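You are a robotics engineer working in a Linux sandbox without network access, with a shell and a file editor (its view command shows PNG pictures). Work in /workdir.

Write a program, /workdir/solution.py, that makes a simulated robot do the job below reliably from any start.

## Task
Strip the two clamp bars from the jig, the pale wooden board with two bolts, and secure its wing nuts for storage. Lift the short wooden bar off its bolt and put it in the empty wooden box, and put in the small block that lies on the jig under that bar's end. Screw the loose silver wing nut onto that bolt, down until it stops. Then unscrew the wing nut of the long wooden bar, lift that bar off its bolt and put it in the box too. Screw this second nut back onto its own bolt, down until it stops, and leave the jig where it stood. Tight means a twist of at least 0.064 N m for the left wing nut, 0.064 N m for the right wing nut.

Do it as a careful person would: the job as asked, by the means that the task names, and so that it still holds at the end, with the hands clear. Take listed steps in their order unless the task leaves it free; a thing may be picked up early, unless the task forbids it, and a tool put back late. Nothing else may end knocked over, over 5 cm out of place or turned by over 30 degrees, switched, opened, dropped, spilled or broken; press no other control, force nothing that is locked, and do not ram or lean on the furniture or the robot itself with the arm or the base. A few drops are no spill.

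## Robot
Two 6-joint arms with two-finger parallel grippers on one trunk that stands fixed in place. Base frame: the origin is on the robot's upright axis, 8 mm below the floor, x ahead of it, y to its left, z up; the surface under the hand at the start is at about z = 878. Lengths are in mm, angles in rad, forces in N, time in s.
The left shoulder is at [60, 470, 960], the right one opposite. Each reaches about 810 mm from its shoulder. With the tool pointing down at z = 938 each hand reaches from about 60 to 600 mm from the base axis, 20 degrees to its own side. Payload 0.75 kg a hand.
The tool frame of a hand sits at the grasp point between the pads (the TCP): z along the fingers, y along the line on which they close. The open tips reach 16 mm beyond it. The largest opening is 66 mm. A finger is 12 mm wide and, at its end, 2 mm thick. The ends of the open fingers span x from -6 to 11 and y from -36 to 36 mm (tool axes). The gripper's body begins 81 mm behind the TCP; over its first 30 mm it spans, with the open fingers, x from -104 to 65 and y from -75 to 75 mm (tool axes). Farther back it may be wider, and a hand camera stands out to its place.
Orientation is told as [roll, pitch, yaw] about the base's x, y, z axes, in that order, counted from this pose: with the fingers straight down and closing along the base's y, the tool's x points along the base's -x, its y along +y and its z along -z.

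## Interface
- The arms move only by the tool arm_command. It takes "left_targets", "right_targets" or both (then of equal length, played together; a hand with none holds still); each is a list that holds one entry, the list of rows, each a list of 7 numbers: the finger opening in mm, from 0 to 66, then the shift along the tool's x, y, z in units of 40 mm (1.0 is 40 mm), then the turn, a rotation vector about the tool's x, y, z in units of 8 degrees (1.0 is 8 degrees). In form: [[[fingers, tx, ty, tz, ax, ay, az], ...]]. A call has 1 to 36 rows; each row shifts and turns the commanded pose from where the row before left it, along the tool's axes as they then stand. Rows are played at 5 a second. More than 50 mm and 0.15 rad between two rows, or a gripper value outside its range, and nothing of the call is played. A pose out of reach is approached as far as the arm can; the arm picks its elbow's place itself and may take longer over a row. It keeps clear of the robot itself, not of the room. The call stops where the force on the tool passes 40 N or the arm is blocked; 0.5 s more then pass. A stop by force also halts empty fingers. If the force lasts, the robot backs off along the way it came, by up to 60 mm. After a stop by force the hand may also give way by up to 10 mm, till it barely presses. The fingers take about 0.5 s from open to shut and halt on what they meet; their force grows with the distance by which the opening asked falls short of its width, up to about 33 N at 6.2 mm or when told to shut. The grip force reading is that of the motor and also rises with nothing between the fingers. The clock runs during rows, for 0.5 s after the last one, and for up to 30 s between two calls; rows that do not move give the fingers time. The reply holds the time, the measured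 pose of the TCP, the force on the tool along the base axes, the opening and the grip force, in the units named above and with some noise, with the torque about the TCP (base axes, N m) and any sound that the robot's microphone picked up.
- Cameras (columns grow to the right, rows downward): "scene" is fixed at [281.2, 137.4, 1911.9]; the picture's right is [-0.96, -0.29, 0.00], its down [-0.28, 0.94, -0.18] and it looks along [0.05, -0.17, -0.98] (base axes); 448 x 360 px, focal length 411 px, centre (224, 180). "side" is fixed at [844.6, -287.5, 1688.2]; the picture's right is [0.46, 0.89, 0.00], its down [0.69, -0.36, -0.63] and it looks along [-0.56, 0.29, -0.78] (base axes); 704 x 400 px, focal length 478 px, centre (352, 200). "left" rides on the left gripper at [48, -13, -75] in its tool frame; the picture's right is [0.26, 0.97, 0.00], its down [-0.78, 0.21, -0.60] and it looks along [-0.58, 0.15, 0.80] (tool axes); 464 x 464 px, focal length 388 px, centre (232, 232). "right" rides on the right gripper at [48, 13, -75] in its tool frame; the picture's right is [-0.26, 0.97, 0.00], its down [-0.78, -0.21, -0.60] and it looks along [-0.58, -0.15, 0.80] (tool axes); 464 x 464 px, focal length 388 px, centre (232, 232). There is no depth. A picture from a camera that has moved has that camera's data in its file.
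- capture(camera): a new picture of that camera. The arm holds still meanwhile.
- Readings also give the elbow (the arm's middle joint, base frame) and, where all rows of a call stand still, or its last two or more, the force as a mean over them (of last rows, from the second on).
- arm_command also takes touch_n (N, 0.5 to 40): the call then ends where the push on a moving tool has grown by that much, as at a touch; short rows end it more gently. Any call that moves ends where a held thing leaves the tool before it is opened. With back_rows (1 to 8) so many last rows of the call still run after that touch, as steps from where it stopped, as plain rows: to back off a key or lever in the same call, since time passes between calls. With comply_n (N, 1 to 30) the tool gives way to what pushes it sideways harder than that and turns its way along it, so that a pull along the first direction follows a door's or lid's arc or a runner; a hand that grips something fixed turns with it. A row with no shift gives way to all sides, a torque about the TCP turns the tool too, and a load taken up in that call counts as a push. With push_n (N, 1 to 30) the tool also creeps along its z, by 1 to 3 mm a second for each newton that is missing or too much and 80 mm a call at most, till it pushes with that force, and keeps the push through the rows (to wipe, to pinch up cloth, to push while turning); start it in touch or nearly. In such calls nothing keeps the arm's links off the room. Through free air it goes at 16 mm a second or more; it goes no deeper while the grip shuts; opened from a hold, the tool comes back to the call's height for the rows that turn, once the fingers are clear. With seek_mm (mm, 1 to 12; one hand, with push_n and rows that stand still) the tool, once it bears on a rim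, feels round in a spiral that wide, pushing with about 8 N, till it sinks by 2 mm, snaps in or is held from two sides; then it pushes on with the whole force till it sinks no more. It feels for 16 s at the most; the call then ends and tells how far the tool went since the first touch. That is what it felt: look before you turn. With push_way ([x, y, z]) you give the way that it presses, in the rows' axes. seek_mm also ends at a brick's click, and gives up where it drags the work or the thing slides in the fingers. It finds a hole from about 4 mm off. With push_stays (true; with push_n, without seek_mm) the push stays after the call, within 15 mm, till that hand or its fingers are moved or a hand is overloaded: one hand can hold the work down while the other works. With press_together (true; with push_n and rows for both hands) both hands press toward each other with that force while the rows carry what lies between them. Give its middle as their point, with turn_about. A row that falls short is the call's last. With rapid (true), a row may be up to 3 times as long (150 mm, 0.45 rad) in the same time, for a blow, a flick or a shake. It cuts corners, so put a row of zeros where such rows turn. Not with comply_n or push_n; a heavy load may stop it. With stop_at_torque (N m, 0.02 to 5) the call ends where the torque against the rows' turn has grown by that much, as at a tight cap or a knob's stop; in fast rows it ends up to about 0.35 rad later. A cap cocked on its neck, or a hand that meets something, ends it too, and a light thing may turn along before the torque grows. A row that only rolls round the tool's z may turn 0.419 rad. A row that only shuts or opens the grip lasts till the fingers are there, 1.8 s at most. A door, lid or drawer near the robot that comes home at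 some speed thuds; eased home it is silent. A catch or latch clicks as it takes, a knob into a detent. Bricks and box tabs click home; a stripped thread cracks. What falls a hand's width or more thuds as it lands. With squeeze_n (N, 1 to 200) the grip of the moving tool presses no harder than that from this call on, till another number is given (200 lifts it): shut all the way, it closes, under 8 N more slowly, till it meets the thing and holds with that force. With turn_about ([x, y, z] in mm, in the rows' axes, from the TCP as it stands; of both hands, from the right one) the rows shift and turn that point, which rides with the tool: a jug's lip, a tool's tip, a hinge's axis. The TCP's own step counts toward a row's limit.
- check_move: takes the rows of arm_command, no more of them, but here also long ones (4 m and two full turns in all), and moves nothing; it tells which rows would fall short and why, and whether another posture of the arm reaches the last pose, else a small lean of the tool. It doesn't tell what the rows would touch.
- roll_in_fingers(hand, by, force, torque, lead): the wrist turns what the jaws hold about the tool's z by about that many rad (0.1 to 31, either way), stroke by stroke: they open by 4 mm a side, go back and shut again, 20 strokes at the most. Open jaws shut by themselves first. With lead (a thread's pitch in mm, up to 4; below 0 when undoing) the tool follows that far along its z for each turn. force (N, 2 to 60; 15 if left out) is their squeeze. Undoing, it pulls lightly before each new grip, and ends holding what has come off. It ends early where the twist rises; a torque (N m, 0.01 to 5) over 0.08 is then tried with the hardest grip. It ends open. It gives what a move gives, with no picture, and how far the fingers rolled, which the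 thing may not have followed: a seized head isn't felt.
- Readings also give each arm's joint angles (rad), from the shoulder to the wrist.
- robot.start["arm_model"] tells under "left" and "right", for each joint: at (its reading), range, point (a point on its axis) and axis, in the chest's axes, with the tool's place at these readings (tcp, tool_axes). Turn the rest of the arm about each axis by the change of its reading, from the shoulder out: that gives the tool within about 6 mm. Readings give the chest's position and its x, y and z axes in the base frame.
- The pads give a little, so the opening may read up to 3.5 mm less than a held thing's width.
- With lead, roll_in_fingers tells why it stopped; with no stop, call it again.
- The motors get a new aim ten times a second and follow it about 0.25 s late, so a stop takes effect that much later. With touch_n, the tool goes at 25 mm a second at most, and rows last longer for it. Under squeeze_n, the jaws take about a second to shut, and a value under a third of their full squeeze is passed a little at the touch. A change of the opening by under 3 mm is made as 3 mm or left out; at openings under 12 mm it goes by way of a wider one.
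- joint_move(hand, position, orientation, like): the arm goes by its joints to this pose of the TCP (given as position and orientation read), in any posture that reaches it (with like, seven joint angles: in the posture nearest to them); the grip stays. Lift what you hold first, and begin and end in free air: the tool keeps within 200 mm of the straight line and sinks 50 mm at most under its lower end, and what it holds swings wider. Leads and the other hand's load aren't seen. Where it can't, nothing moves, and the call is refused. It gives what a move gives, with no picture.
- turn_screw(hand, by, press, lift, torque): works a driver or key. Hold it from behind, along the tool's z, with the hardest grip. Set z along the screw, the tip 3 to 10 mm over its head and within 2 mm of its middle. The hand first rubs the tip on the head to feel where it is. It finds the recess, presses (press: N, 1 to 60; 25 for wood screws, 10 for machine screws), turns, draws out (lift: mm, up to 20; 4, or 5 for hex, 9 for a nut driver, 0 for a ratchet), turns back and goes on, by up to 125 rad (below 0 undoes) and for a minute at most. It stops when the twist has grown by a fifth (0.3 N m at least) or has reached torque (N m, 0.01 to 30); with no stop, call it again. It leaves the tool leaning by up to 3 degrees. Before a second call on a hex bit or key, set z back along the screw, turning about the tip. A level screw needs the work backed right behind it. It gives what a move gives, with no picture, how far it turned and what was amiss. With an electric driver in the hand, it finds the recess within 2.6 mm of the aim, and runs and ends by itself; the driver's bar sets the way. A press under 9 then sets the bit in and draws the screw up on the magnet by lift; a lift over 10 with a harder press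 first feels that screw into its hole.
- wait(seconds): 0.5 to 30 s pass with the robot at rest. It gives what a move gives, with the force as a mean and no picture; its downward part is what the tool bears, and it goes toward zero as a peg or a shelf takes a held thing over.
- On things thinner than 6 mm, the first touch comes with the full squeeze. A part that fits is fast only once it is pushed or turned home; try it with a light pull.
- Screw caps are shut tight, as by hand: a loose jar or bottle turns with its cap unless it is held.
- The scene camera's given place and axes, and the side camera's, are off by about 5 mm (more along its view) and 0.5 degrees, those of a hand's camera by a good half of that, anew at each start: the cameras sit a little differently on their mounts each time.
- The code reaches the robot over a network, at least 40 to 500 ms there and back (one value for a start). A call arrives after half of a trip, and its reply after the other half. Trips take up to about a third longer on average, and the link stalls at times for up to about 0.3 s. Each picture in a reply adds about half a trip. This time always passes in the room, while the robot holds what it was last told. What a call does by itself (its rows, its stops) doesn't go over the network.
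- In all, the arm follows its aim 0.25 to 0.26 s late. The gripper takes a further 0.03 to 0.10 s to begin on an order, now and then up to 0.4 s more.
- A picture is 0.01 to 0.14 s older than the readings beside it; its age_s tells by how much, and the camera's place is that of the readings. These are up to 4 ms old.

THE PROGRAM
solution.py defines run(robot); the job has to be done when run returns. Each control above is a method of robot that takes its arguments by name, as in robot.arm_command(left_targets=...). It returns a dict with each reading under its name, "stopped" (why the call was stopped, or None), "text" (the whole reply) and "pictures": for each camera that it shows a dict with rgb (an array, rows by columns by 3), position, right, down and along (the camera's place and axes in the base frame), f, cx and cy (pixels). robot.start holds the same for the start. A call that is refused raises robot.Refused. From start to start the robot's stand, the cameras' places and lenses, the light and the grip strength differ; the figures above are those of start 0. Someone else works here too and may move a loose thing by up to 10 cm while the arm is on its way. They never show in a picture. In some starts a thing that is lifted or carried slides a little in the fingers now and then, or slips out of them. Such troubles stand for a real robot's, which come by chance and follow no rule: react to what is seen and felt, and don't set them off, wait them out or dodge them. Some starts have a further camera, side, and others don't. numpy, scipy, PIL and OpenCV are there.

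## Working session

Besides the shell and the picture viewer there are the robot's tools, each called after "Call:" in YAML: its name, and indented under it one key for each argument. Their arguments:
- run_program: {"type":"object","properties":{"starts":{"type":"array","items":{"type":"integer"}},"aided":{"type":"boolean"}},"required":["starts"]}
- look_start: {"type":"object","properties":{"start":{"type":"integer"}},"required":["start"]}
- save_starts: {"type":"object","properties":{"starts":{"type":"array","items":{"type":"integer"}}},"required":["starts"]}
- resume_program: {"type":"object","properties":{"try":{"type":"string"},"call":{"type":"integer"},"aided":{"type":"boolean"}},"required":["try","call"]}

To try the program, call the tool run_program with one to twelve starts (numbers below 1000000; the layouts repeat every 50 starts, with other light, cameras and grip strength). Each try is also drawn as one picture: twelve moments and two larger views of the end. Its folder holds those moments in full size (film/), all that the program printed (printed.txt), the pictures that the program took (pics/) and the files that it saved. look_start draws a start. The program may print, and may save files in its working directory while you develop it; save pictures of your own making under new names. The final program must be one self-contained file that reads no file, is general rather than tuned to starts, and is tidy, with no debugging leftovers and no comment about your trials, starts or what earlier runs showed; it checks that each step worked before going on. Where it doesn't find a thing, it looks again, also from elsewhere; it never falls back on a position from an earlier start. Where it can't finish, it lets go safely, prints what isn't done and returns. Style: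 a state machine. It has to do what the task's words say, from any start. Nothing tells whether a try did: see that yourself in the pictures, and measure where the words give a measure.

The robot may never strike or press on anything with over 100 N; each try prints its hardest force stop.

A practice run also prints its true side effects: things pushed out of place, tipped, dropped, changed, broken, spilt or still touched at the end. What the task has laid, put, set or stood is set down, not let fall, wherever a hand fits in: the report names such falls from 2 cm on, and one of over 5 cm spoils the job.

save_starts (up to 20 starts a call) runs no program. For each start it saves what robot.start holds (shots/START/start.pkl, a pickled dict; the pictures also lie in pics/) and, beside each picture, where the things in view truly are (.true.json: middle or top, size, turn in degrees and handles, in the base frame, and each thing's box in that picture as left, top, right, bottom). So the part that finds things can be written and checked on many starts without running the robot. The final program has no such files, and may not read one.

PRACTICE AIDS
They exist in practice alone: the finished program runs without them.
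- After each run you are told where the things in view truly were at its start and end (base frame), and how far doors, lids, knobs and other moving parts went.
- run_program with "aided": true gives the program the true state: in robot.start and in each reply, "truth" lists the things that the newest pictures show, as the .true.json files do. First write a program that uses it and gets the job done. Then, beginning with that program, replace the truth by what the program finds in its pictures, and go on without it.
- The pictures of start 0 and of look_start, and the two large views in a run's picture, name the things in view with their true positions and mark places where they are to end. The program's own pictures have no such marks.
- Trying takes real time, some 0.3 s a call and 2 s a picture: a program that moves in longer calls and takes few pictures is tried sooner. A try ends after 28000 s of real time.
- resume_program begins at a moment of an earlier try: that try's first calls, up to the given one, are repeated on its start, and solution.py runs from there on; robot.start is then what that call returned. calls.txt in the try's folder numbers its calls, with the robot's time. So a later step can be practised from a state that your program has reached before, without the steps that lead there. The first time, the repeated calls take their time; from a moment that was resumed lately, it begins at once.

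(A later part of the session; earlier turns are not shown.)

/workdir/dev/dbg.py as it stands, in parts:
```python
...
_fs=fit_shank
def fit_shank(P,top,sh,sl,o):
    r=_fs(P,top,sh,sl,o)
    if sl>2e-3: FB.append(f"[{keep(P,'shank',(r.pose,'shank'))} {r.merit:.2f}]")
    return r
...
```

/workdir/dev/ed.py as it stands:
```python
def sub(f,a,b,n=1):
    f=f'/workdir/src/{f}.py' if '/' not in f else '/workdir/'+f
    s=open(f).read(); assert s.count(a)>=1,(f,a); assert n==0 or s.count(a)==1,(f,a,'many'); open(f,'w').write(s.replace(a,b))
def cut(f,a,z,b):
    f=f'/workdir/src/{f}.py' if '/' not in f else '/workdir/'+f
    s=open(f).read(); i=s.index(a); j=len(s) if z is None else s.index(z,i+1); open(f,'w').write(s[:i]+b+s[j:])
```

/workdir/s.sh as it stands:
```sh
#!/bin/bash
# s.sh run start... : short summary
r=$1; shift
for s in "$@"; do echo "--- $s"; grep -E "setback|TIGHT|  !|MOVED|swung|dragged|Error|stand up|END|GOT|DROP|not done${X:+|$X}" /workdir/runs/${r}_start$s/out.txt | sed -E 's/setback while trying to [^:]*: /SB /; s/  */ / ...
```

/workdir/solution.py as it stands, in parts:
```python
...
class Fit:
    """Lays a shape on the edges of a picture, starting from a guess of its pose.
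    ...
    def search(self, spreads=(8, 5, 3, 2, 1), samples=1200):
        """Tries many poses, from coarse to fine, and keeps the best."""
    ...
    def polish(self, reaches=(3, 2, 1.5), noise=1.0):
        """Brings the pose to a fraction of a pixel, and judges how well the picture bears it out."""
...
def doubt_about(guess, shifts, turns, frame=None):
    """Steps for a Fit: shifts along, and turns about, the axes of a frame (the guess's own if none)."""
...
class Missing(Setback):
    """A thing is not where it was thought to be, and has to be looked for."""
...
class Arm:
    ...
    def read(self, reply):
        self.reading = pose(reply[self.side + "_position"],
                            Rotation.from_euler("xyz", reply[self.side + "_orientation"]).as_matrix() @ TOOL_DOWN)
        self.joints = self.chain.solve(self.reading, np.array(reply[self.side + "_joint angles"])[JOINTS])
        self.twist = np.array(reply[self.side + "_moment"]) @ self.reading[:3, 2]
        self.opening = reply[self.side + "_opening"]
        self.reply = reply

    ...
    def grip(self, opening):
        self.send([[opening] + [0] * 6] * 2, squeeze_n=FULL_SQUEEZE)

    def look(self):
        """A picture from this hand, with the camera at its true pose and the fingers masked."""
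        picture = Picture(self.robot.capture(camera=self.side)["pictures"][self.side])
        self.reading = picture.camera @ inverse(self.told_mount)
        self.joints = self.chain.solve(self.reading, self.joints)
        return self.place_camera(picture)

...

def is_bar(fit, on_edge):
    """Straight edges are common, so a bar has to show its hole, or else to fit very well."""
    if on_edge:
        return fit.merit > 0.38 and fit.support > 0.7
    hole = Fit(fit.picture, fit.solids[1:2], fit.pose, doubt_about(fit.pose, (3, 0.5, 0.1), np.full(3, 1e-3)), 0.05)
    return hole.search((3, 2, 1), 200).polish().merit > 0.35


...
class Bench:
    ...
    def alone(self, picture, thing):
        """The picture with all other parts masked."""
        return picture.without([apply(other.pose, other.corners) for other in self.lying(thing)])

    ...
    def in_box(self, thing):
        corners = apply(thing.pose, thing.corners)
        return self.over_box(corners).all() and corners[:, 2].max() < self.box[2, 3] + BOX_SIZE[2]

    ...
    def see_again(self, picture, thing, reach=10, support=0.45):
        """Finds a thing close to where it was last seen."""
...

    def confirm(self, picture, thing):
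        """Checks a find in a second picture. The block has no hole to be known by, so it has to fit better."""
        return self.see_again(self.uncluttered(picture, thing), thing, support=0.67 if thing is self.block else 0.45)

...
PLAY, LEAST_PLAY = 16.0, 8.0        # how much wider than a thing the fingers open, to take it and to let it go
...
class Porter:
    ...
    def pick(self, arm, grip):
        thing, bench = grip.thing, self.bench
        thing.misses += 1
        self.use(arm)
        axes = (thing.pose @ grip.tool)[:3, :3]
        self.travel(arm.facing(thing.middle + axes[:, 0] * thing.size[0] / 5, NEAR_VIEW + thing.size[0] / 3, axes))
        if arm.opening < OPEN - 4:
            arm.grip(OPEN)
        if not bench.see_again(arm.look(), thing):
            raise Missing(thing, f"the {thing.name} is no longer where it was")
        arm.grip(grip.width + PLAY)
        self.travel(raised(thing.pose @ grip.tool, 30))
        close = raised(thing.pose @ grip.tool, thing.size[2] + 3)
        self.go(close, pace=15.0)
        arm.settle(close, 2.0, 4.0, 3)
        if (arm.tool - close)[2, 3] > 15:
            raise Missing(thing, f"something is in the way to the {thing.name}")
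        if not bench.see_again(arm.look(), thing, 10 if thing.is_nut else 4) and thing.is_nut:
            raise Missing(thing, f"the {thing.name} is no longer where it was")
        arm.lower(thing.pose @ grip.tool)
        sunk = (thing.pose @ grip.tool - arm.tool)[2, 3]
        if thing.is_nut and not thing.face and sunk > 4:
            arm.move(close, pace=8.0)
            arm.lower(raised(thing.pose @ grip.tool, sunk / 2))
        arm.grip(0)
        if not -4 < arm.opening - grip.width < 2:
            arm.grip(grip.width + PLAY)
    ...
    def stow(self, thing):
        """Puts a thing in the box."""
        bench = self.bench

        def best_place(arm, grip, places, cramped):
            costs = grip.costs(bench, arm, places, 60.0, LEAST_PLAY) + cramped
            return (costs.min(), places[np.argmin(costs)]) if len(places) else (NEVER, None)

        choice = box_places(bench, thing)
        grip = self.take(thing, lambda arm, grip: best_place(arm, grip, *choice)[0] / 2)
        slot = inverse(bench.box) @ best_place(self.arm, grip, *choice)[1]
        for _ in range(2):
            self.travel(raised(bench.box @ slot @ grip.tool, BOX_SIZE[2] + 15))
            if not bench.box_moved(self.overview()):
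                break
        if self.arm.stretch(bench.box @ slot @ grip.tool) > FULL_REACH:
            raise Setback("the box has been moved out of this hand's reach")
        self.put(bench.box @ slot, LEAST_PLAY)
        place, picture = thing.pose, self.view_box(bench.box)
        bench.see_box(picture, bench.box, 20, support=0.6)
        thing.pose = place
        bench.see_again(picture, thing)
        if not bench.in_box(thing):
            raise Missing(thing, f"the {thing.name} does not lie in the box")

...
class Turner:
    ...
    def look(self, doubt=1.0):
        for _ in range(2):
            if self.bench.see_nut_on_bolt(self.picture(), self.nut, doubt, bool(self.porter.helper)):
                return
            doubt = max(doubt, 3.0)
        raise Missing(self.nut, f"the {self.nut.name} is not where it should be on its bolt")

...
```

```bash
cd /workdir && cp -r src src_046 && cat > dev/p11.py <<'EOF'
from ed import *
cut('e_bench','def is_bar(fit, on_edge):','def fit_shank(','''def shows_hole(picture, solids, bar):
    hole = Fit(picture, solids[1:2], bar, doubt_about(bar, (3, 0.5, 0.1), np.full(3, 1e-3)), 0.05)
    return hole.search((3, 2, 1), 200).polish().merit > 0.35


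def is_bar(fit, on_edge):
    """Straight edges are common, so a bar has to show its hole, or else to fit very well."""
    if on_edge:
        return fit.merit > 0.38 and fit.support > 0.7
    return shows_hole(fit.picture, fit.solids, fit.pose)


''')
sub('e_bench','''    def confirm(self, picture, thing):''','''    def still_lies(self, picture, thing, reach):
        """Finds a thing that is about to be taken. Only its hole tells whether a loose bar has slid lengthwise."""
        if not self.see_again(picture, thing, reach):
            return False
        may_slide = thing.is_bar and not thing.bolt and not thing.face
        return not may_slide or shows_hole(self.alone(picture, thing), thing.solids, thing.pose)

    def confirm(self, picture, thing):''')
sub('f_move','''        if not bench.see_again(arm.look(), thing):
            raise Missing(thing, f"the {thing.name} is no longer where it was")
        arm.grip(grip.width + PLAY)''','''        if not bench.still_lies(arm.look(), thing, 10):
            raise Missing(thing, f"the {thing.name} is no longer where it was")
        arm.grip(grip.width + PLAY)''')
sub('f_move','''        if not bench.see_again(arm.look(), thing, 10 if thing.is_nut else 4) and thing.is_nut:
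            raise''','''        seen = bench.still_lies(arm.look(), thing, 10 if thing.is_nut else 4)
        if not seen and (thing.is_nut or thing.misses == 1):
            raise''')
sub('f_move','''        bench.see_again(picture, thing)
        if not bench.in_box(thing):
            raise Missing(thing, f"the {thing.name} does not lie in the box")''','''        if not (bench.see_again(picture, thing) and bench.in_box(thing)):
            raise Missing(thing, f"the {thing.name} is not seen to lie in the box")''')
EOF
cd dev && python p11.py && cd .. && ./mkx.sh dev/dbg.py && python -c "import ast;ast.parse(open('solution.py').read())" && grep -n "def slab_faces" -A22 src/b_shape.py
```

```text
137:def slab_faces(size, drilled=False):
138-    """The size and shape of a slab as it lies flat, and as it stands on its edge. A hole counts threefold."""
139-    faces = [(sides, [Solid(cuboid((0, 0, sides[2] / 2), sides))]) for sides in (size, size[[0, 2, 1]])]
140-    if drilled:
141-        faces[0][1].extend([bore(3.75, UP * size[2])] * 3)
142-    return faces
143-
144-
145-# The gripper, in the tool's frame.
146-FINGERTIP = 16.0
147-FROM_FINGERTIP = pose((-3, 0, -FINGERTIP))      # the tool's frame, from the middle of the shut fingertips
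148-TURNING_HAND = 110.0                            # how far from its axis the gripper's body reaches
149-
150-
151-def finger_edges(opening):
152-    strokes = []
153-    for side in (-1, 1):
154-        back, front, outer = (np.array([x, side * (opening / 2 + y), FINGERTIP])
155-                              for x, y in ((-1.7, 0.05), (8.0, 0.0), (8.05, 2.35)))
156-        inner_way, outer_way = np.array([-0.364, side * 0.101, -1]), np.array([0.204, side * 0.429, -1])
157-        strokes += [(back + (1.4, 0, 0), front - (1.4, 0, 0), (0, -side, 0)),
158-                    (back + 1.5 * inner_way, back + 45 * inner_way, (0, -side, 0)),
159-                    (outer + 1.5 * outer_way, outer + 22 * outer_way, (1, side, 1))]
```

Call:
run_program:
  starts: [506,324,601,603,607,613,616,619,621,622,625,640]
  aided: true

```text
start 506: the program ran to its end; ended at 1810 s after 1257 calls; force stops 0; side effects: none; picture: runs/047_start506/film.png
truly, at the start (base frame, mm): short hold-down bar middle [395.0, 3.0, 909.0], turned -27.0 degrees; kit box top [447.0, -190.0, 879.0], turned -86.0 degrees; heel block middle [411.0, -21.0, 898.0], turned -56.0 degrees; small parts jig middle [402.0, 138.0, 909.0], turned -86.0 degrees; long hold-down bar middle [396.0, 105.0, 896.0], turned -32.0 degrees; left wing nut middle [398.0, 103.0, 925.0], turned -86.0 degrees; right wing nut middle [310.0, -99.0, 883.0], turned -86.0 degrees; kit box middle [447.0, -190.0, 904.0], turned -86.0 degrees; pine offcut middle [596.0, -250.0, 882.0], turned -121.0 degrees
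truly, at the end (base frame, mm): short hold-down bar middle [462.0, -229.0, 886.0], turned -101.0 degrees; kit box top [447.0, -190.0, 879.0], turned -86.0 degrees; heel block middle [403.0, -119.0, 887.0], turned 4.0 degrees; small parts jig middle [396.0, 135.0, 909.0], turned -85.0 degrees; long hold-down bar middle [431.0, -172.0, 886.0], turned -101.0 degrees; kit box middle [447.0, -190.0, 904.0], turned -86.0 degrees; left wing nut middle [393.0, 100.0, 925.0], turned 34.0 degrees; pine offcut middle [597.0, -338.0, 884.0], turned -129.0 degrees; pine offcut middle [605.0, -294.0, 882.0], turned -5.0 degrees; pine offcut middle [596.0, -250.0, 882.0], turned -121.0 degrees; right wing nut middle [389.0, 1.0, 924.0], turned 169.0 degrees; sanding block middle [620.0, -519.0, 889.0], turned -78.0 degrees
truly, parts that move: mitre gauge head turns from 0 (shut) to 60 (open) degrees: -0 at the start, -0 to -0 on the way, -0 at the end

start 324: the program ran to its end; ended at 2009 s after 1139 calls; force stops 0; side effects: none; picture: runs/047_start324/film.png
truly, at the start (base frame, mm): short hold-down bar middle [399.0, 16.0, 904.0], turned -36.0 degrees; kit box top [422.0, -182.0, 875.0], turned -95.0 degrees; heel block middle [411.0, -10.0, 893.0], turned -64.0 degrees; small parts jig middle [426.0, 149.0, 904.0], turned -95.0 degrees; long hold-down bar middle [415.0, 117.0, 891.0], turned -41.0 degrees; right wing nut middle [301.0, -72.0, 878.0], turned -95.0 degrees; left wing nut middle [417.0, 115.0, 920.0], turned -95.0 degrees; kit box middle [422.0, -182.0, 900.0], turned -95.0 degrees; pine offcut middle [560.0, -263.0, 877.0], turned -130.0 degrees; pine offcut middle [559.0, -308.0, 883.0], turned -103.0 degrees; pine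 offcut middle [554.0, -350.0, 885.0], turned 132.0 degrees
truly, at the end (base frame, mm): short hold-down bar middle [426.0, -229.0, 881.0], turned -111.0 degrees; kit box top [418.0, -180.0, 875.0], turned -95.0 degrees; heel block middle [387.0, -109.0, 882.0], turned -6.0 degrees; small parts jig middle [430.0, 147.0, 904.0], turned -94.0 degrees; long hold-down bar middle [412.0, -156.0, 881.0], turned -118.0 degrees; kit box middle [418.0, -180.0, 900.0], turned -95.0 degrees; left wing nut middle [421.0, 113.0, 920.0], turned 39.0 degrees; pine offcut middle [554.0, -350.0, 885.0], turned 132.0 degrees; pine offcut middle [559.0, -308.0, 883.0], turned -103.0 degrees; pine offcut middle [560.0, -263.0, 877.0], turned -130.0 degrees; sanding block middle [545.0, -533.0, 885.0], turned -87.0 degrees; right wing nut middle [401.0, 16.0, 919.0], turned 156.0 degrees

start 601: the program ran to its end; ended at 1616 s after 1087 calls; force stops 0; side effects: none; picture: runs/047_start601/film.png
truly, at the start (base frame, mm): short hold-down bar middle [410.0, 109.0, 895.0], turned -26.0 degrees; kit box top [468.0, -83.0, 866.0], turned -84.0 degrees; heel block middle [427.0, 84.0, 884.0], turned -54.0 degrees; small parts jig middle [412.0, 243.0, 895.0], turned -84.0 degrees; long hold-down bar middle [408.0, 211.0, 883.0], turned -31.0 degrees; right wing nut middle [329.0, 4.0, 869.0], turned -84.0 degrees; left wing nut middle [410.0, 208.0, 911.0], turned -84.0 degrees; kit box middle [468.0, -83.0, 891.0], turned -84.0 degrees; pine offcut middle [619.0, -138.0, 868.0], turned -119.0 degrees; pine offcut middle [630.0, -182.0, 868.0], turned -3.0 degrees; pine offcut middle [625.0, -228.0, 868.0], turned -128.0 degrees
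truly, at the end (base frame, mm): short hold-down bar middle [488.0, -120.0, 872.0], turned -99.0 degrees; kit box top [469.0, -83.0, 866.0], turned -84.0 degrees; heel block middle [501.0, -32.0, 873.0], turned 51.0 degrees; small parts jig middle [411.0, 241.0, 895.0], turned -85.0 degrees; long hold-down bar middle [456.0, -63.0, 872.0], turned 81.0 degrees; left wing nut middle [408.0, 206.0, 911.0], turned 52.0 degrees; right wing nut middle [403.0, 107.0, 910.0], turned 168.0 degrees; kit box middle [469.0, -83.0, 891.0], turned -84.0 degrees; sanding block middle [652.0, -406.0, 876.0], turned -76.0 degrees
truly, parts that move: mitre gauge head turns from 0 (shut) to 60 (open) degrees: -0 at the start, -0 to -0 on the way, -0 at the end; mitre lock knob turns from 0 (shut) to 120 (open) degrees: -0 at the start, -0 to -0 on the way, -0 at the end

start 603: the program ran to its end; ended at 2061 s after 1062 calls; force stops 0; side effects: none; picture: runs/047_start603/film.png
truly, at the start (base frame, mm): short hold-down bar middle [323.0, 41.0, 897.0], turned -31.0 degrees; kit box top [361.0, -155.0, 868.0], turned -90.0 degrees; heel block middle [337.0, 15.0, 886.0], turned -60.0 degrees; small parts jig middle [339.0, 175.0, 897.0], turned -90.0 degrees; long hold-down bar middle [331.0, 143.0, 885.0], turned -36.0 degrees; left wing nut middle [333.0, 140.0, 913.0], turned -90.0 degrees; kit box middle [361.0, -155.0, 893.0], turned -90.0 degrees; right wing nut middle [231.0, -55.0, 871.0], turned -90.0 degrees; pine offcut middle [505.0, -226.0, 870.0], turned -125.0 degrees; pine offcut middle [511.0, -271.0, 870.0], turned -9.0 degrees; pine offcut middle [502.0, -316.0, 870.0], turned -133.0 degrees
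truly, at the end (base frame, mm): short hold-down bar middle [367.0, -193.0, 874.0], turned 76.0 degrees; kit box top [361.0, -155.0, 868.0], turned -90.0 degrees; heel block middle [320.0, -86.0, 875.0], turned 179.0 degrees; small parts jig middle [344.0, 173.0, 897.0], turned -92.0 degrees; long hold-down bar middle [351.0, -136.0, 880.0], turned 77.0 degrees; left wing nut middle [337.0, 139.0, 915.0], turned -132.0 degrees; kit box middle [361.0, -155.0, 893.0], turned -90.0 degrees; pine offcut middle [505.0, -226.0, 870.0], turned -125.0 degrees; sanding block middle [510.0, -496.0, 878.0], turned -82.0 degrees; right wing nut middle [321.0, 41.0, 912.0], turned -22.0 degrees
truly, parts that move: top table drawer slides from 0 (shut) to 380 (open) mm: 54.8 at the start, 54.8 to 54.8 on the way, 54.8 at the end

start 607: the program ran to its end; ended at 2344 s after 1355 calls; force stops 0; side effects: none; picture: runs/047_start607/film.png
truly, at the start (base frame, mm): short hold-down bar middle [439.0, 65.0, 900.0], turned -34.0 degrees; kit box top [468.0, -133.0, 870.0], turned -93.0 degrees; heel block middle [452.0, 39.0, 889.0], turned -63.0 degrees; small parts jig middle [462.0, 198.0, 900.0], turned -93.0 degrees; long hold-down bar middle [453.0, 166.0, 887.0], turned -39.0 degrees; right wing nut middle [343.0, -26.0, 874.0], turned -93.0 degrees; left wing nut middle [454.0, 164.0, 916.0], turned -93.0 degrees; kit box middle [468.0, -133.0, 895.0], turned -93.0 degrees; pine offcut middle [609.0, -210.0, 873.0], turned -128.0 degrees; pine offcut middle [608.0, -254.0, 878.0], turned -102.0 degrees
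truly, at the end (base frame, mm): short hold-down bar middle [461.0, -172.0, 877.0], turned -107.0 degrees; kit box top [451.0, -130.0, 870.0], turned -93.0 degrees; heel block middle [418.0, -72.0, 878.0], turned -99.0 degrees; small parts jig middle [456.0, 198.0, 900.0], turned -91.0 degrees; long hold-down bar middle [441.0, -111.0, 877.0], turned 65.0 degrees; left wing nut middle [449.0, 163.0, 916.0], turned 57.0 degrees; kit box middle [451.0, -130.0, 895.0], turned -93.0 degrees; right wing nut middle [434.0, 65.0, 915.0], turned 169.0 degrees; pine offcut middle [605.0, -296.0, 880.0], turned 134.0 degrees; sanding block middle [601.0, -480.0, 880.0], turned -85.0 degrees; pine offcut middle [608.0, -254.0, 878.0], turned -102.0 degrees; pine offcut middle [609.0, -210.0, 873.0], turned -128.0 degrees
truly, parts that move: mitre gauge head turns from 0 (shut) to 60 (open) degrees: -0 at the start, -0 to -0 on the way, -0 at the end

start 613: the program ran to its end; ended at 1788 s after 1161 calls; force stops 0; side effects: none; picture: runs/047_start613/film.png
truly, at the start (base frame, mm): short hold-down bar middle [366.0, 29.0, 895.0], turned -34.0 degrees; kit box top [395.0, -169.0, 866.0], turned -93.0 degrees; heel block middle [379.0, 3.0, 884.0], turned -63.0 degrees; small parts jig middle [388.0, 162.0, 895.0], turned -93.0 degrees; long hold-down bar middle [379.0, 130.0, 883.0], turned -39.0 degrees; right wing nut middle [270.0, -63.0, 869.0], turned -93.0 degrees; left wing nut middle [380.0, 128.0, 911.0], turned -93.0 degrees; kit box middle [395.0, -169.0, 891.0], turned -93.0 degrees; pine offcut middle [536.0, -245.0, 868.0], turned -128.0 degrees; pine offcut middle [540.0, -291.0, 868.0], turned -12.0 degrees; pine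 offcut middle [529.0, -335.0, 868.0], turned -136.0 degrees
truly, at the end (base frame, mm): short hold-down bar middle [400.0, -213.0, 872.0], turned -108.0 degrees; kit box top [390.0, -168.0, 866.0], turned -93.0 degrees; heel block middle [355.0, -96.0, 873.0], turned 177.0 degrees; small parts jig middle [389.0, 161.0, 895.0], turned -94.0 degrees; long hold-down bar middle [377.0, -149.0, 872.0], turned -108.0 degrees; kit box middle [390.0, -168.0, 891.0], turned -93.0 degrees; left wing nut middle [381.0, 127.0, 911.0], turned 48.0 degrees; pine offcut middle [529.0, -335.0, 868.0], turned -136.0 degrees; pine offcut middle [540.0, -291.0, 868.0], turned -12.0 degrees; pine offcut middle [536.0, -245.0, 868.0], turned -128.0 degrees; sanding block middle [529.0, -515.0, 876.0], turned -85.0 degrees; right wing nut middle [361.0, 30.0, 910.0], turned 155.0 degrees

start 616: the program ran to its end; ended at 2144 s after 1265 calls; force stops 0; side effects: none; picture: runs/047_start616/film.png
truly, at the start (base frame, mm): short hold-down bar middle [384.0, -57.0, 900.0], turned -35.0 degrees; kit box top [411.0, -256.0, 870.0], turned -93.0 degrees; heel block middle [397.0, -84.0, 889.0], turned -63.0 degrees; small parts jig middle [408.0, 75.0, 900.0], turned -94.0 degrees; long hold-down bar middle [399.0, 44.0, 887.0], turned -40.0 degrees; left wing nut middle [400.0, 41.0, 916.0], turned -94.0 degrees; right wing nut middle [287.0, -148.0, 874.0], turned -93.0 degrees; kit box middle [411.0, -256.0, 895.0], turned -93.0 degrees; pine offcut middle [551.0, -334.0, 873.0], turned -129.0 degrees; pine offcut middle [553.0, -383.0, 875.0], turned -12.0 degrees; pine offcut middle [542.0, -424.0, 873.0], turned -137.0 degrees
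truly, at the end (base frame, mm): short hold-down bar middle [419.0, -292.0, 877.0], turned 71.0 degrees; kit box top [411.0, -256.0, 870.0], turned -93.0 degrees; heel block middle [376.0, -182.0, 878.0], turned 177.0 degrees; small parts jig middle [406.0, 74.0, 900.0], turned -93.0 degrees; long hold-down bar middle [395.0, -235.0, 877.0], turned 71.0 degrees; kit box middle [411.0, -256.0, 895.0], turned -93.0 degrees; pine offcut middle [553.0, -383.0, 875.0], turned -12.0 degrees; pine offcut middle [542.0, -424.0, 873.0], turned -137.0 degrees; pine offcut middle [551.0, -334.0, 873.0], turned -129.0 degrees; right wing nut middle [380.0, -58.0, 915.0], turned -124.0 degrees; left wing nut middle [399.0, 40.0, 916.0], turned 30.0 degrees; sanding block middle [540.0, -604.0, 880.0], turned -85.0 degrees
truly, parts that move: mitre gauge head turns from 0 (shut) to 60 (open) degrees: -0 at the start, -0 to -0 on the way, -0 at the end

start 619: the program ran to its end; ended at 2104 s after 1151 calls; force stops 1, the hardest at 50 N; side effects: none; picture: runs/047_start619/film.png
truly, at the start (base frame, mm): short hold-down bar middle [376.0, -14.0, 912.0], turned -31.0 degrees; kit box top [416.0, -209.0, 883.0], turned -90.0 degrees; heel block middle [390.0, -39.0, 901.0], turned -59.0 degrees; small parts jig middle [391.0, 120.0, 913.0], turned -90.0 degrees; long hold-down bar middle [383.0, 88.0, 900.0], turned -36.0 degrees; left wing nut middle [385.0, 86.0, 929.0], turned -90.0 degrees; right wing nut middle [286.0, -110.0, 886.0], turned -90.0 degrees; kit box middle [416.0, -209.0, 908.0], turned -90.0 degrees; pine offcut middle [558.0, -276.0, 888.0], turned -125.0 degrees; pine offcut middle [568.0, -323.0, 885.0], turned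 -8.0 degrees
truly, at the end (base frame, mm): short hold-down bar middle [428.0, -244.0, 889.0], turned 76.0 degrees; kit box top [416.0, -209.0, 883.0], turned -89.0 degrees; heel block middle [379.0, -137.0, 890.0], turned -179.0 degrees; small parts jig middle [391.0, 121.0, 913.0], turned -91.0 degrees; long hold-down bar middle [403.0, -180.0, 889.0], turned -106.0 degrees; kit box middle [416.0, -209.0, 908.0], turned -89.0 degrees; left wing nut middle [384.0, 86.0, 929.0], turned 53.0 degrees; pine offcut middle [559.0, -368.0, 885.0], turned -133.0 degrees; pine offcut middle [568.0, -323.0, 885.0], turned -8.0 degrees; pine offcut middle [558.0, -276.0, 888.0], turned -125.0 degrees; right wing nut middle [368.0, -11.0, 928.0], turned -101.0 degrees; sanding block middle [569.0, -548.0, 893.0], turned -82.0 degrees

start 621: the program ran to its end; ended at 1864 s after 1137 calls; force stops 0; side effects: none; picture: runs/047_start621/film.png
truly, at the start (base frame, mm): short hold-down bar middle [371.0, 41.0, 903.0], turned -28.0 degrees; kit box top [421.0, -153.0, 874.0], turned -87.0 degrees; heel block middle [387.0, 16.0, 893.0], turned -57.0 degrees; small parts jig middle [380.0, 175.0, 904.0], turned -87.0 degrees; long hold-down bar middle [374.0, 143.0, 891.0], turned -33.0 degrees; left wing nut middle [376.0, 140.0, 920.0], turned -87.0 degrees; right wing nut middle [286.0, -60.0, 877.0], turned -87.0 degrees; kit box middle [421.0, -153.0, 899.0], turned -87.0 degrees; pine offcut middle [570.0, -212.0, 880.0], turned 148.0 degrees; pine offcut middle [577.0, -260.0, 876.0], turned -6.0 degrees; pine offcut middle [574.0, -301.0, 884.0], turned 140.0 degrees
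truly, at the end (base frame, mm): short hold-down bar middle [439.0, -199.0, 880.0], turned -118.0 degrees; kit box top [413.0, -152.0, 874.0], turned -87.0 degrees; heel block middle [371.0, -98.0, 881.0], turned -87.0 degrees; small parts jig middle [381.0, 181.0, 904.0], turned -86.0 degrees; long hold-down bar middle [403.0, -129.0, 880.0], turned -102.0 degrees; left wing nut middle [377.0, 146.0, 920.0], turned 27.0 degrees; kit box middle [413.0, -152.0, 899.0], turned -87.0 degrees; right wing nut middle [370.0, 47.0, 919.0], turned 144.0 degrees; pine offcut middle [577.0, -260.0, 876.0], turned -6.0 degrees; pine offcut middle [570.0, -212.0, 880.0], turned 148.0 degrees; sanding block middle [589.0, -484.0, 884.0], turned -79.0 degrees

start 622: the program ran to its end; ended at 2087 s after 1258 calls; force stops 0; side effects: none; picture: runs/047_start622/film.png
truly, at the start (base frame, mm): short hold-down bar middle [388.0, 37.0, 911.0], turned -27.0 degrees; kit box top [441.0, -155.0, 882.0], turned -86.0 degrees; heel block middle [404.0, 13.0, 900.0], turned -55.0 degrees; small parts jig middle [394.0, 172.0, 911.0], turned -86.0 degrees; long hold-down bar middle [388.0, 139.0, 898.0], turned -32.0 degrees; left wing nut middle [390.0, 137.0, 927.0], turned -86.0 degrees; right wing nut middle [304.0, -65.0, 885.0], turned -86.0 degrees; kit box middle [441.0, -155.0, 907.0], turned -86.0 degrees; pine offcut middle [588.0, -212.0, 886.0], turned -121.0 degrees; pine offcut middle [600.0, -259.0, 884.0], turned -4.0 degrees; pine offcut middle [592.0, -302.0, 886.0], turned -129.0 degrees
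truly, at the end (base frame, mm): short hold-down bar middle [455.0, -194.0, 888.0], turned 76.0 degrees; kit box top [442.0, -156.0, 882.0], turned -86.0 degrees; heel block middle [398.0, -102.0, 889.0], turned -86.0 degrees; small parts jig middle [388.0, 175.0, 911.0], turned -85.0 degrees; long hold-down bar middle [435.0, -135.0, 894.0], turned -98.0 degrees; left wing nut middle [385.0, 140.0, 927.0], turned 43.0 degrees; kit box middle [442.0, -156.0, 907.0], turned -86.0 degrees; pine offcut middle [592.0, -302.0, 886.0], turned -129.0 degrees; right wing nut middle [380.0, 41.0, 926.0], turned 163.0 degrees; pine offcut middle [600.0, -259.0, 884.0], turned -4.0 degrees; pine offcut middle [588.0, -212.0, 886.0], turned -121.0 degrees; sanding block middle [617.0, -483.0, 892.0], turned -78.0 degrees

start 625: the program ran to its end; ended at 1750 s after 1184 calls; force stops 0; side effects: none; picture: runs/047_start625/film.png
truly, at the start (base frame, mm): short hold-down bar middle [356.0, -11.0, 901.0], turned -33.0 degrees; kit box top [390.0, -208.0, 872.0], turned -92.0 degrees; heel block middle [370.0, -37.0, 891.0], turned -61.0 degrees; small parts jig middle [376.0, 122.0, 902.0], turned -92.0 degrees; long hold-down bar middle [367.0, 90.0, 889.0], turned -38.0 degrees; left wing nut middle [369.0, 88.0, 918.0], turned -92.0 degrees; right wing nut middle [263.0, -105.0, 875.0], turned -92.0 degrees; kit box middle [390.0, -208.0, 897.0], turned -92.0 degrees; pine offcut middle [529.0, -280.0, 877.0], turned -127.0 degrees; pine offcut middle [537.0, -327.0, 874.0], turned -10.0 degrees; pine offcut middle [531.0, -368.0, 882.0], turned 135.0 degrees
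truly, at the end (base frame, mm): short hold-down bar middle [394.0, -247.0, 878.0], turned -106.0 degrees; kit box top [390.0, -207.0, 872.0], turned -92.0 degrees; heel block middle [351.0, -131.0, 879.0], turned -180.0 degrees; small parts jig middle [375.0, 122.0, 902.0], turned -93.0 degrees; long hold-down bar middle [380.0, -181.0, 878.0], turned -114.0 degrees; kit box middle [390.0, -207.0, 897.0], turned -92.0 degrees; pine offcut middle [531.0, -368.0, 882.0], turned 135.0 degrees; pine offcut middle [537.0, -327.0, 874.0], turned -10.0 degrees; pine offcut middle [529.0, -280.0, 877.0], turned -127.0 degrees; left wing nut middle [367.0, 88.0, 918.0], turned 41.0 degrees; sanding block middle [531.0, -552.0, 882.0], turned -84.0 degrees; right wing nut middle [349.0, -9.0, 917.0], turned -107.0 degrees

start 640: the program ran to its end; ended at 2080 s after 1186 calls; force stops 2, the hardest at 40 N; side effects: none; picture: runs/047_start640/film.png
truly, at the start (base frame, mm): short hold-down bar middle [405.0, 50.0, 901.0], turned -29.0 degrees; kit box top [451.0, -145.0, 871.0], turned -88.0 degrees; heel block middle [420.0, 25.0, 890.0], turned -58.0 degrees; small parts jig middle [416.0, 184.0, 901.0], turned -88.0 degrees; long hold-down bar middle [409.0, 152.0, 888.0], turned -34.0 degrees; left wing nut middle [411.0, 150.0, 917.0], turned -88.0 degrees; right wing nut middle [317.0, -49.0, 875.0], turned -88.0 degrees; kit box middle [451.0, -145.0, 896.0], turned -88.0 degrees; pine offcut middle [597.0, -209.0, 874.0], turned -123.0 degrees; pine offcut middle [605.0, -254.0, 874.0], turned -7.0 degrees
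truly, at the end (base frame, mm): short hold-down bar middle [458.0, -187.0, 878.0], turned -101.0 degrees; kit box top [451.0, -145.0, 871.0], turned -88.0 degrees; heel block middle [407.0, -87.0, 879.0], turned -85.0 degrees; small parts jig middle [413.0, 184.0, 901.0], turned -88.0 degrees; long hold-down bar middle [442.0, -119.0, 878.0], turned -110.0 degrees; left wing nut middle [409.0, 149.0, 917.0], turned 62.0 degrees; kit box middle [451.0, -145.0, 896.0], turned -88.0 degrees; right wing nut middle [399.0, 51.0, 916.0], turned -48.0 degrees; pine offcut middle [605.0, -254.0, 874.0], turned -7.0 degrees; pine offcut middle [597.0, -209.0, 874.0], turned -123.0 degrees
```

```bash
cd /workdir && ./s.sh 047 506 324 601 603 607 613 616 619 621 622 625 640 | grep -v -E "dragged|swung" | cut -c1-220
```

```text
--- 506
TIGHT 550/781 T27 r254 t5 h26.9 n43 4 6 9 16 14 17
TIGHT 1192/1721 T26 r119 t5 h27.4 n58 8 12 7 17 14 19
END 1257/1810 -6,-3,0 y1 t5
--- 324
TIGHT 440/779 T26 r250 t5 h26.7 n45 5 5 13 15 18 13
TIGHT 1106/1945 T26 r133 t5 h26.4 n52 1 8 11 13 16 15
END 1139/2009 4,-2,0 y1 t5
--- 601
TIGHT 433/628 T27 r253 t5 h26.8 n57 2 1 12 16 14 16
TIGHT 1068/1581 T26 r138 t5 h26.2 n63 2 4 13 18 13 11
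END 1087/1616 -1,-2,0 y-1 t5
--- 603
! 29 67.8 [' 8 (left hand): LEFT
SB the short bar slipped out of the hand
TIGHT 436/827 T27 r70 t5 h26.8 n44 5 5 7 14 17 19
SB the left wing nut sits askew in the hand
TIGHT 1055/2038 T28 r319 t5 h28.5 n19 3 11 13 8 8 10
END 1062/2061 5,-2,0 y-2 t5
--- 607
2 SB the right wing nut sits askew in the hand
TIGHT 592/1015 T26 r260 t5 h26.5 n36 6 3 11 15 14 14
2 SB the left wing nut sits askew in the hand
TIGHT 1288/2232 T26 r149 t5 h27.1 n50 3 4 13 15 19 13
END 1355/2344 -6,0,0 y2 t5
--- 613
TIGHT 438/667 T26 r250 t5 h26.6 n58 6 8 10 18 10 20
SB the left wing nut sits askew in the hand
TIGHT 1131/1734 T26 r142 t5 h26.6 n69 1 7 12 13 16 17
END 1161/1788 1,-1,0 y-1 t5
--- 616
TIGHT 398/703 T27 r328 t5 h26.5 n47 5 3 7 7 19 19
TIGHT 1203/2033 T26 r122 t5 h26.5 n59 4 9 14 14 16 16
END 1265/2144 -2,-1,0 y1 t5
--- 619
TIGHT 476/860 T27 r350 t5 h26.9 n47 4 2 11 18 17 17
! 798 1480.2 [' 3 (right hand): FORCE at 50 N
TIGHT 1130/2060 T26 r145 t5 h26.7 n56 6 7 3 14 12 18
END 1151/2104 0,1,0 y-1 t5
--- 621
TIGHT 491/800 T27 r230 t5 h26.7 n50 3 11 14 17 14 11
TIGHT 1130/1845 T26 r113 t5 h26.6 n51 -3 10 14 8 13 24
END 1137/1864 1,6,0 y1 t5
--- 622
! 30 64.5 [' 3 (left hand): LEFT
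SB the short bar slipped out of the hand
TIGHT 550/891 T26 r249 t5 h26.5 n37 3 1 9 17 14 15
! 889 1470.5 [' 7 (right hand): LEFT
SB the long bar slipped out of the hand
TIGHT 1251/2067 T26 r128 t5 h26.3 n51 2 5 12 12 14 18
END 1258/2087 -6,3,0 y1 t5
--- 625
TIGHT 444/649 T26 r345 t5 h26.7 n46 -0 9 13 15 13 13
SB the long bar is not seen to lie in the box
TIGHT 1153/1695 T26 r134 t5 h26.4 n56 6 5 10 16 14 18
END 1184/1750 -1,0,0 y-1 t5
--- 640
! 50 101.0 [' 3 (right hand): FORCE at 40 N
TIGHT 471/834 T26 r39 t5 h26.7 n47 11 9 14 11 11 13
! 818 1451.3 [' 5 (right hand): FORCE at 40 N
TIGHT 1179/2059 T26 r150 t5 h27.0 n50 3 3 7 15 23 10
END 1186/2080 -3,0,0 y0 t5
```

```bash
cd /workdir && tail -32 runs/047_start603/out.txt | cut -c1-260; cat dev/tr.py | head -30
```

```text
759/1462 released; fell 9.0 believed 0.0 e2,0,-6 t28 jig -3,-2,0 y0 t5
  74 box  m0.49 s0.75 v0.89 [-8.6 -1.4 -0. ]
  75 again long bar  m0.58 s0.56 v0.99 e-8,3,-5 t28
== 763/1469 real 1777 cpu 118 screw_down left
  76 jig  m0.26 s0.98 v0.35 (-3,-2,0.0 y1) jig -3,-2,0 y0 t5
  77 again left wing nut  m0.42 s0.67 v1.00 e0,0,-0 t5
  78 again left wing nut  m0.45 s0.71 v1.00 e-0,1,1 t5
777/1496 picked left wing nut l 0.0  28.1 [ 0.3  0.  20.1] jig -3,-2,0 y0 t4
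783/1517 brace ('right', array([-1.8,  0.7, 16.5]), array([ -73.5, -159.1,    2.4])) jig -3,-2,0 y0 t5
  79 jig  m0.16 s0.94 v0.22 (-3,-1,0.2 y1) jig -3,-2,0 y0 t5
  80 held  m0.38 s0.46 v0.86 [-0.2 -1.3 22.3] -1 e1,1,-1 t15
setback while trying to screw the second nut back down: the left wing nut sits askew in the hand
  81 held  m0.43 s0.68 v0.86 [ 0.2 -1.8 20.8] 2 e0,1,0 t4
795/1545 released; fell 1.0 believed -0.0 e1,1,0 t5 jig -3,-2,0 y0 t5
== 795/1545 real 1848 cpu 122 screw_down left
  82 jig  m0.25 s0.97 v0.34 (-3,-2,-0.1 y1) jig -3,-2,0 y0 t5
  83 again left wing nut  m0.39 s0.65 v1.00 e1,0,0 t5
  84 again left wing nut  m0.42 s0.66 v1.00 e1,1,1 t5
811/1569 picked left wing nut l 0.0  28.1 [-2.1  0.  20.7] jig -3,-2,0 y0 t5
818/1591 brace ('right', array([-3.8, -5.6, 16.6]), array([ -75. , -160.5,    2.6])) jig -3,-2,0 y0 t5
  85 jig  m0.17 s0.97 v0.22 (-3,-1,-0.1 y1) jig -3,-2,0 y0 t5
  86 held  m0.46 s0.71 v0.88 [-2.  -0.3 20.3] 1 e1,0,1 t6
  87 jig  m0.15 s0.93 v0.21 (-3,-1,0.0 y1) jig -3,-2,0 y0 t5
  88 held  m0.48 s0.73 v0.89 [-1.9 -0.4 20.3] 1 e0,0,1 t6
  89 jig  m0.06 s0.81 v0.10 (1,-4,-0.0 y-1) jig 1,-3,0 y-1 t5
  free False 90 m0.059 s0.70 12.9 nut 65.6 T49 r20 t6 jig -6,-1,15 y1 t7
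  91 840/1626  h53.0>53.0 T54 r22 t5 [ 2.3 -2.1 21.2] ttLLttLL jig 2,-2,0 y-1 t5
  92 964/1875  h36.5>36.3 T36 r41 t5 [-1.3  0.3 19.9] tL jig 3,0,0 y-1 t5
   TIGHT 1055/2038 T28 r319 t5 h28.5 -3 -1 3 1 -3 5 -3 -3 7 1 | 19 5 1 8 7 6 10 3 11 13 8 8 10
== 1055/2038 real 2372 cpu 156 restore_jig None
  93 jig  m0.23 s0.98 v0.32 (6,-2,-0.2 y-2) jig 5,-2,0 y-2 t5
END 1062/2061 jig 5,-2,0 y-2 t5
import pickle,sys,numpy as np
np.set_printoptions(suppress=True,linewidth=200,precision=1)
r,s,a,b=sys.argv[1:5]; nm=sys.argv[5] if len(sys.argv)>5 else 'left wing nut'
T=pickle.load(open(f'/workdir/runs/{r}_start{s}/trace.pkl','rb'))
J0=T[0]['truth']['small parts jig']
for e in T:
    if int(a)<=e['n']<=int(b):
        J=e['truth']['small parts jig'];N=e['truth'][nm]; R=e['rows'].reshape(-1,7)
        d=np.subtract(J['centre'],J0['centre']).astype(int)
        p=e['tool'][:3,3]
        print(e['n'],'/'.join(x[:6] for x in e['st'][-3:] if x not in('follow','send')),f"dz{R[:,3].sum():.0f} r{np.degrees(R[:,6].sum()):.0f} o{e['o']:.0f} p{p[0]:.0f},{p[1]:.0f},{p[2]:.1f} s{e['slack'][1]:.1f} q{np.degrees(e['q'][1]):.2f} f{e['f'][2]:.0f} J{d[0]},{d[1]},{d[2]} y{J['yaw']-J0['yaw']:.0f} t{J['tilt']} N{N['centre'][0]:.0f},{N['centre'][1]:.0f},{N['centre'][2]:.0f} t{N['tilt']}")
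print('stretch',[round(e['stretch']) for e in T if e['n']>=int(b)][:1])
```

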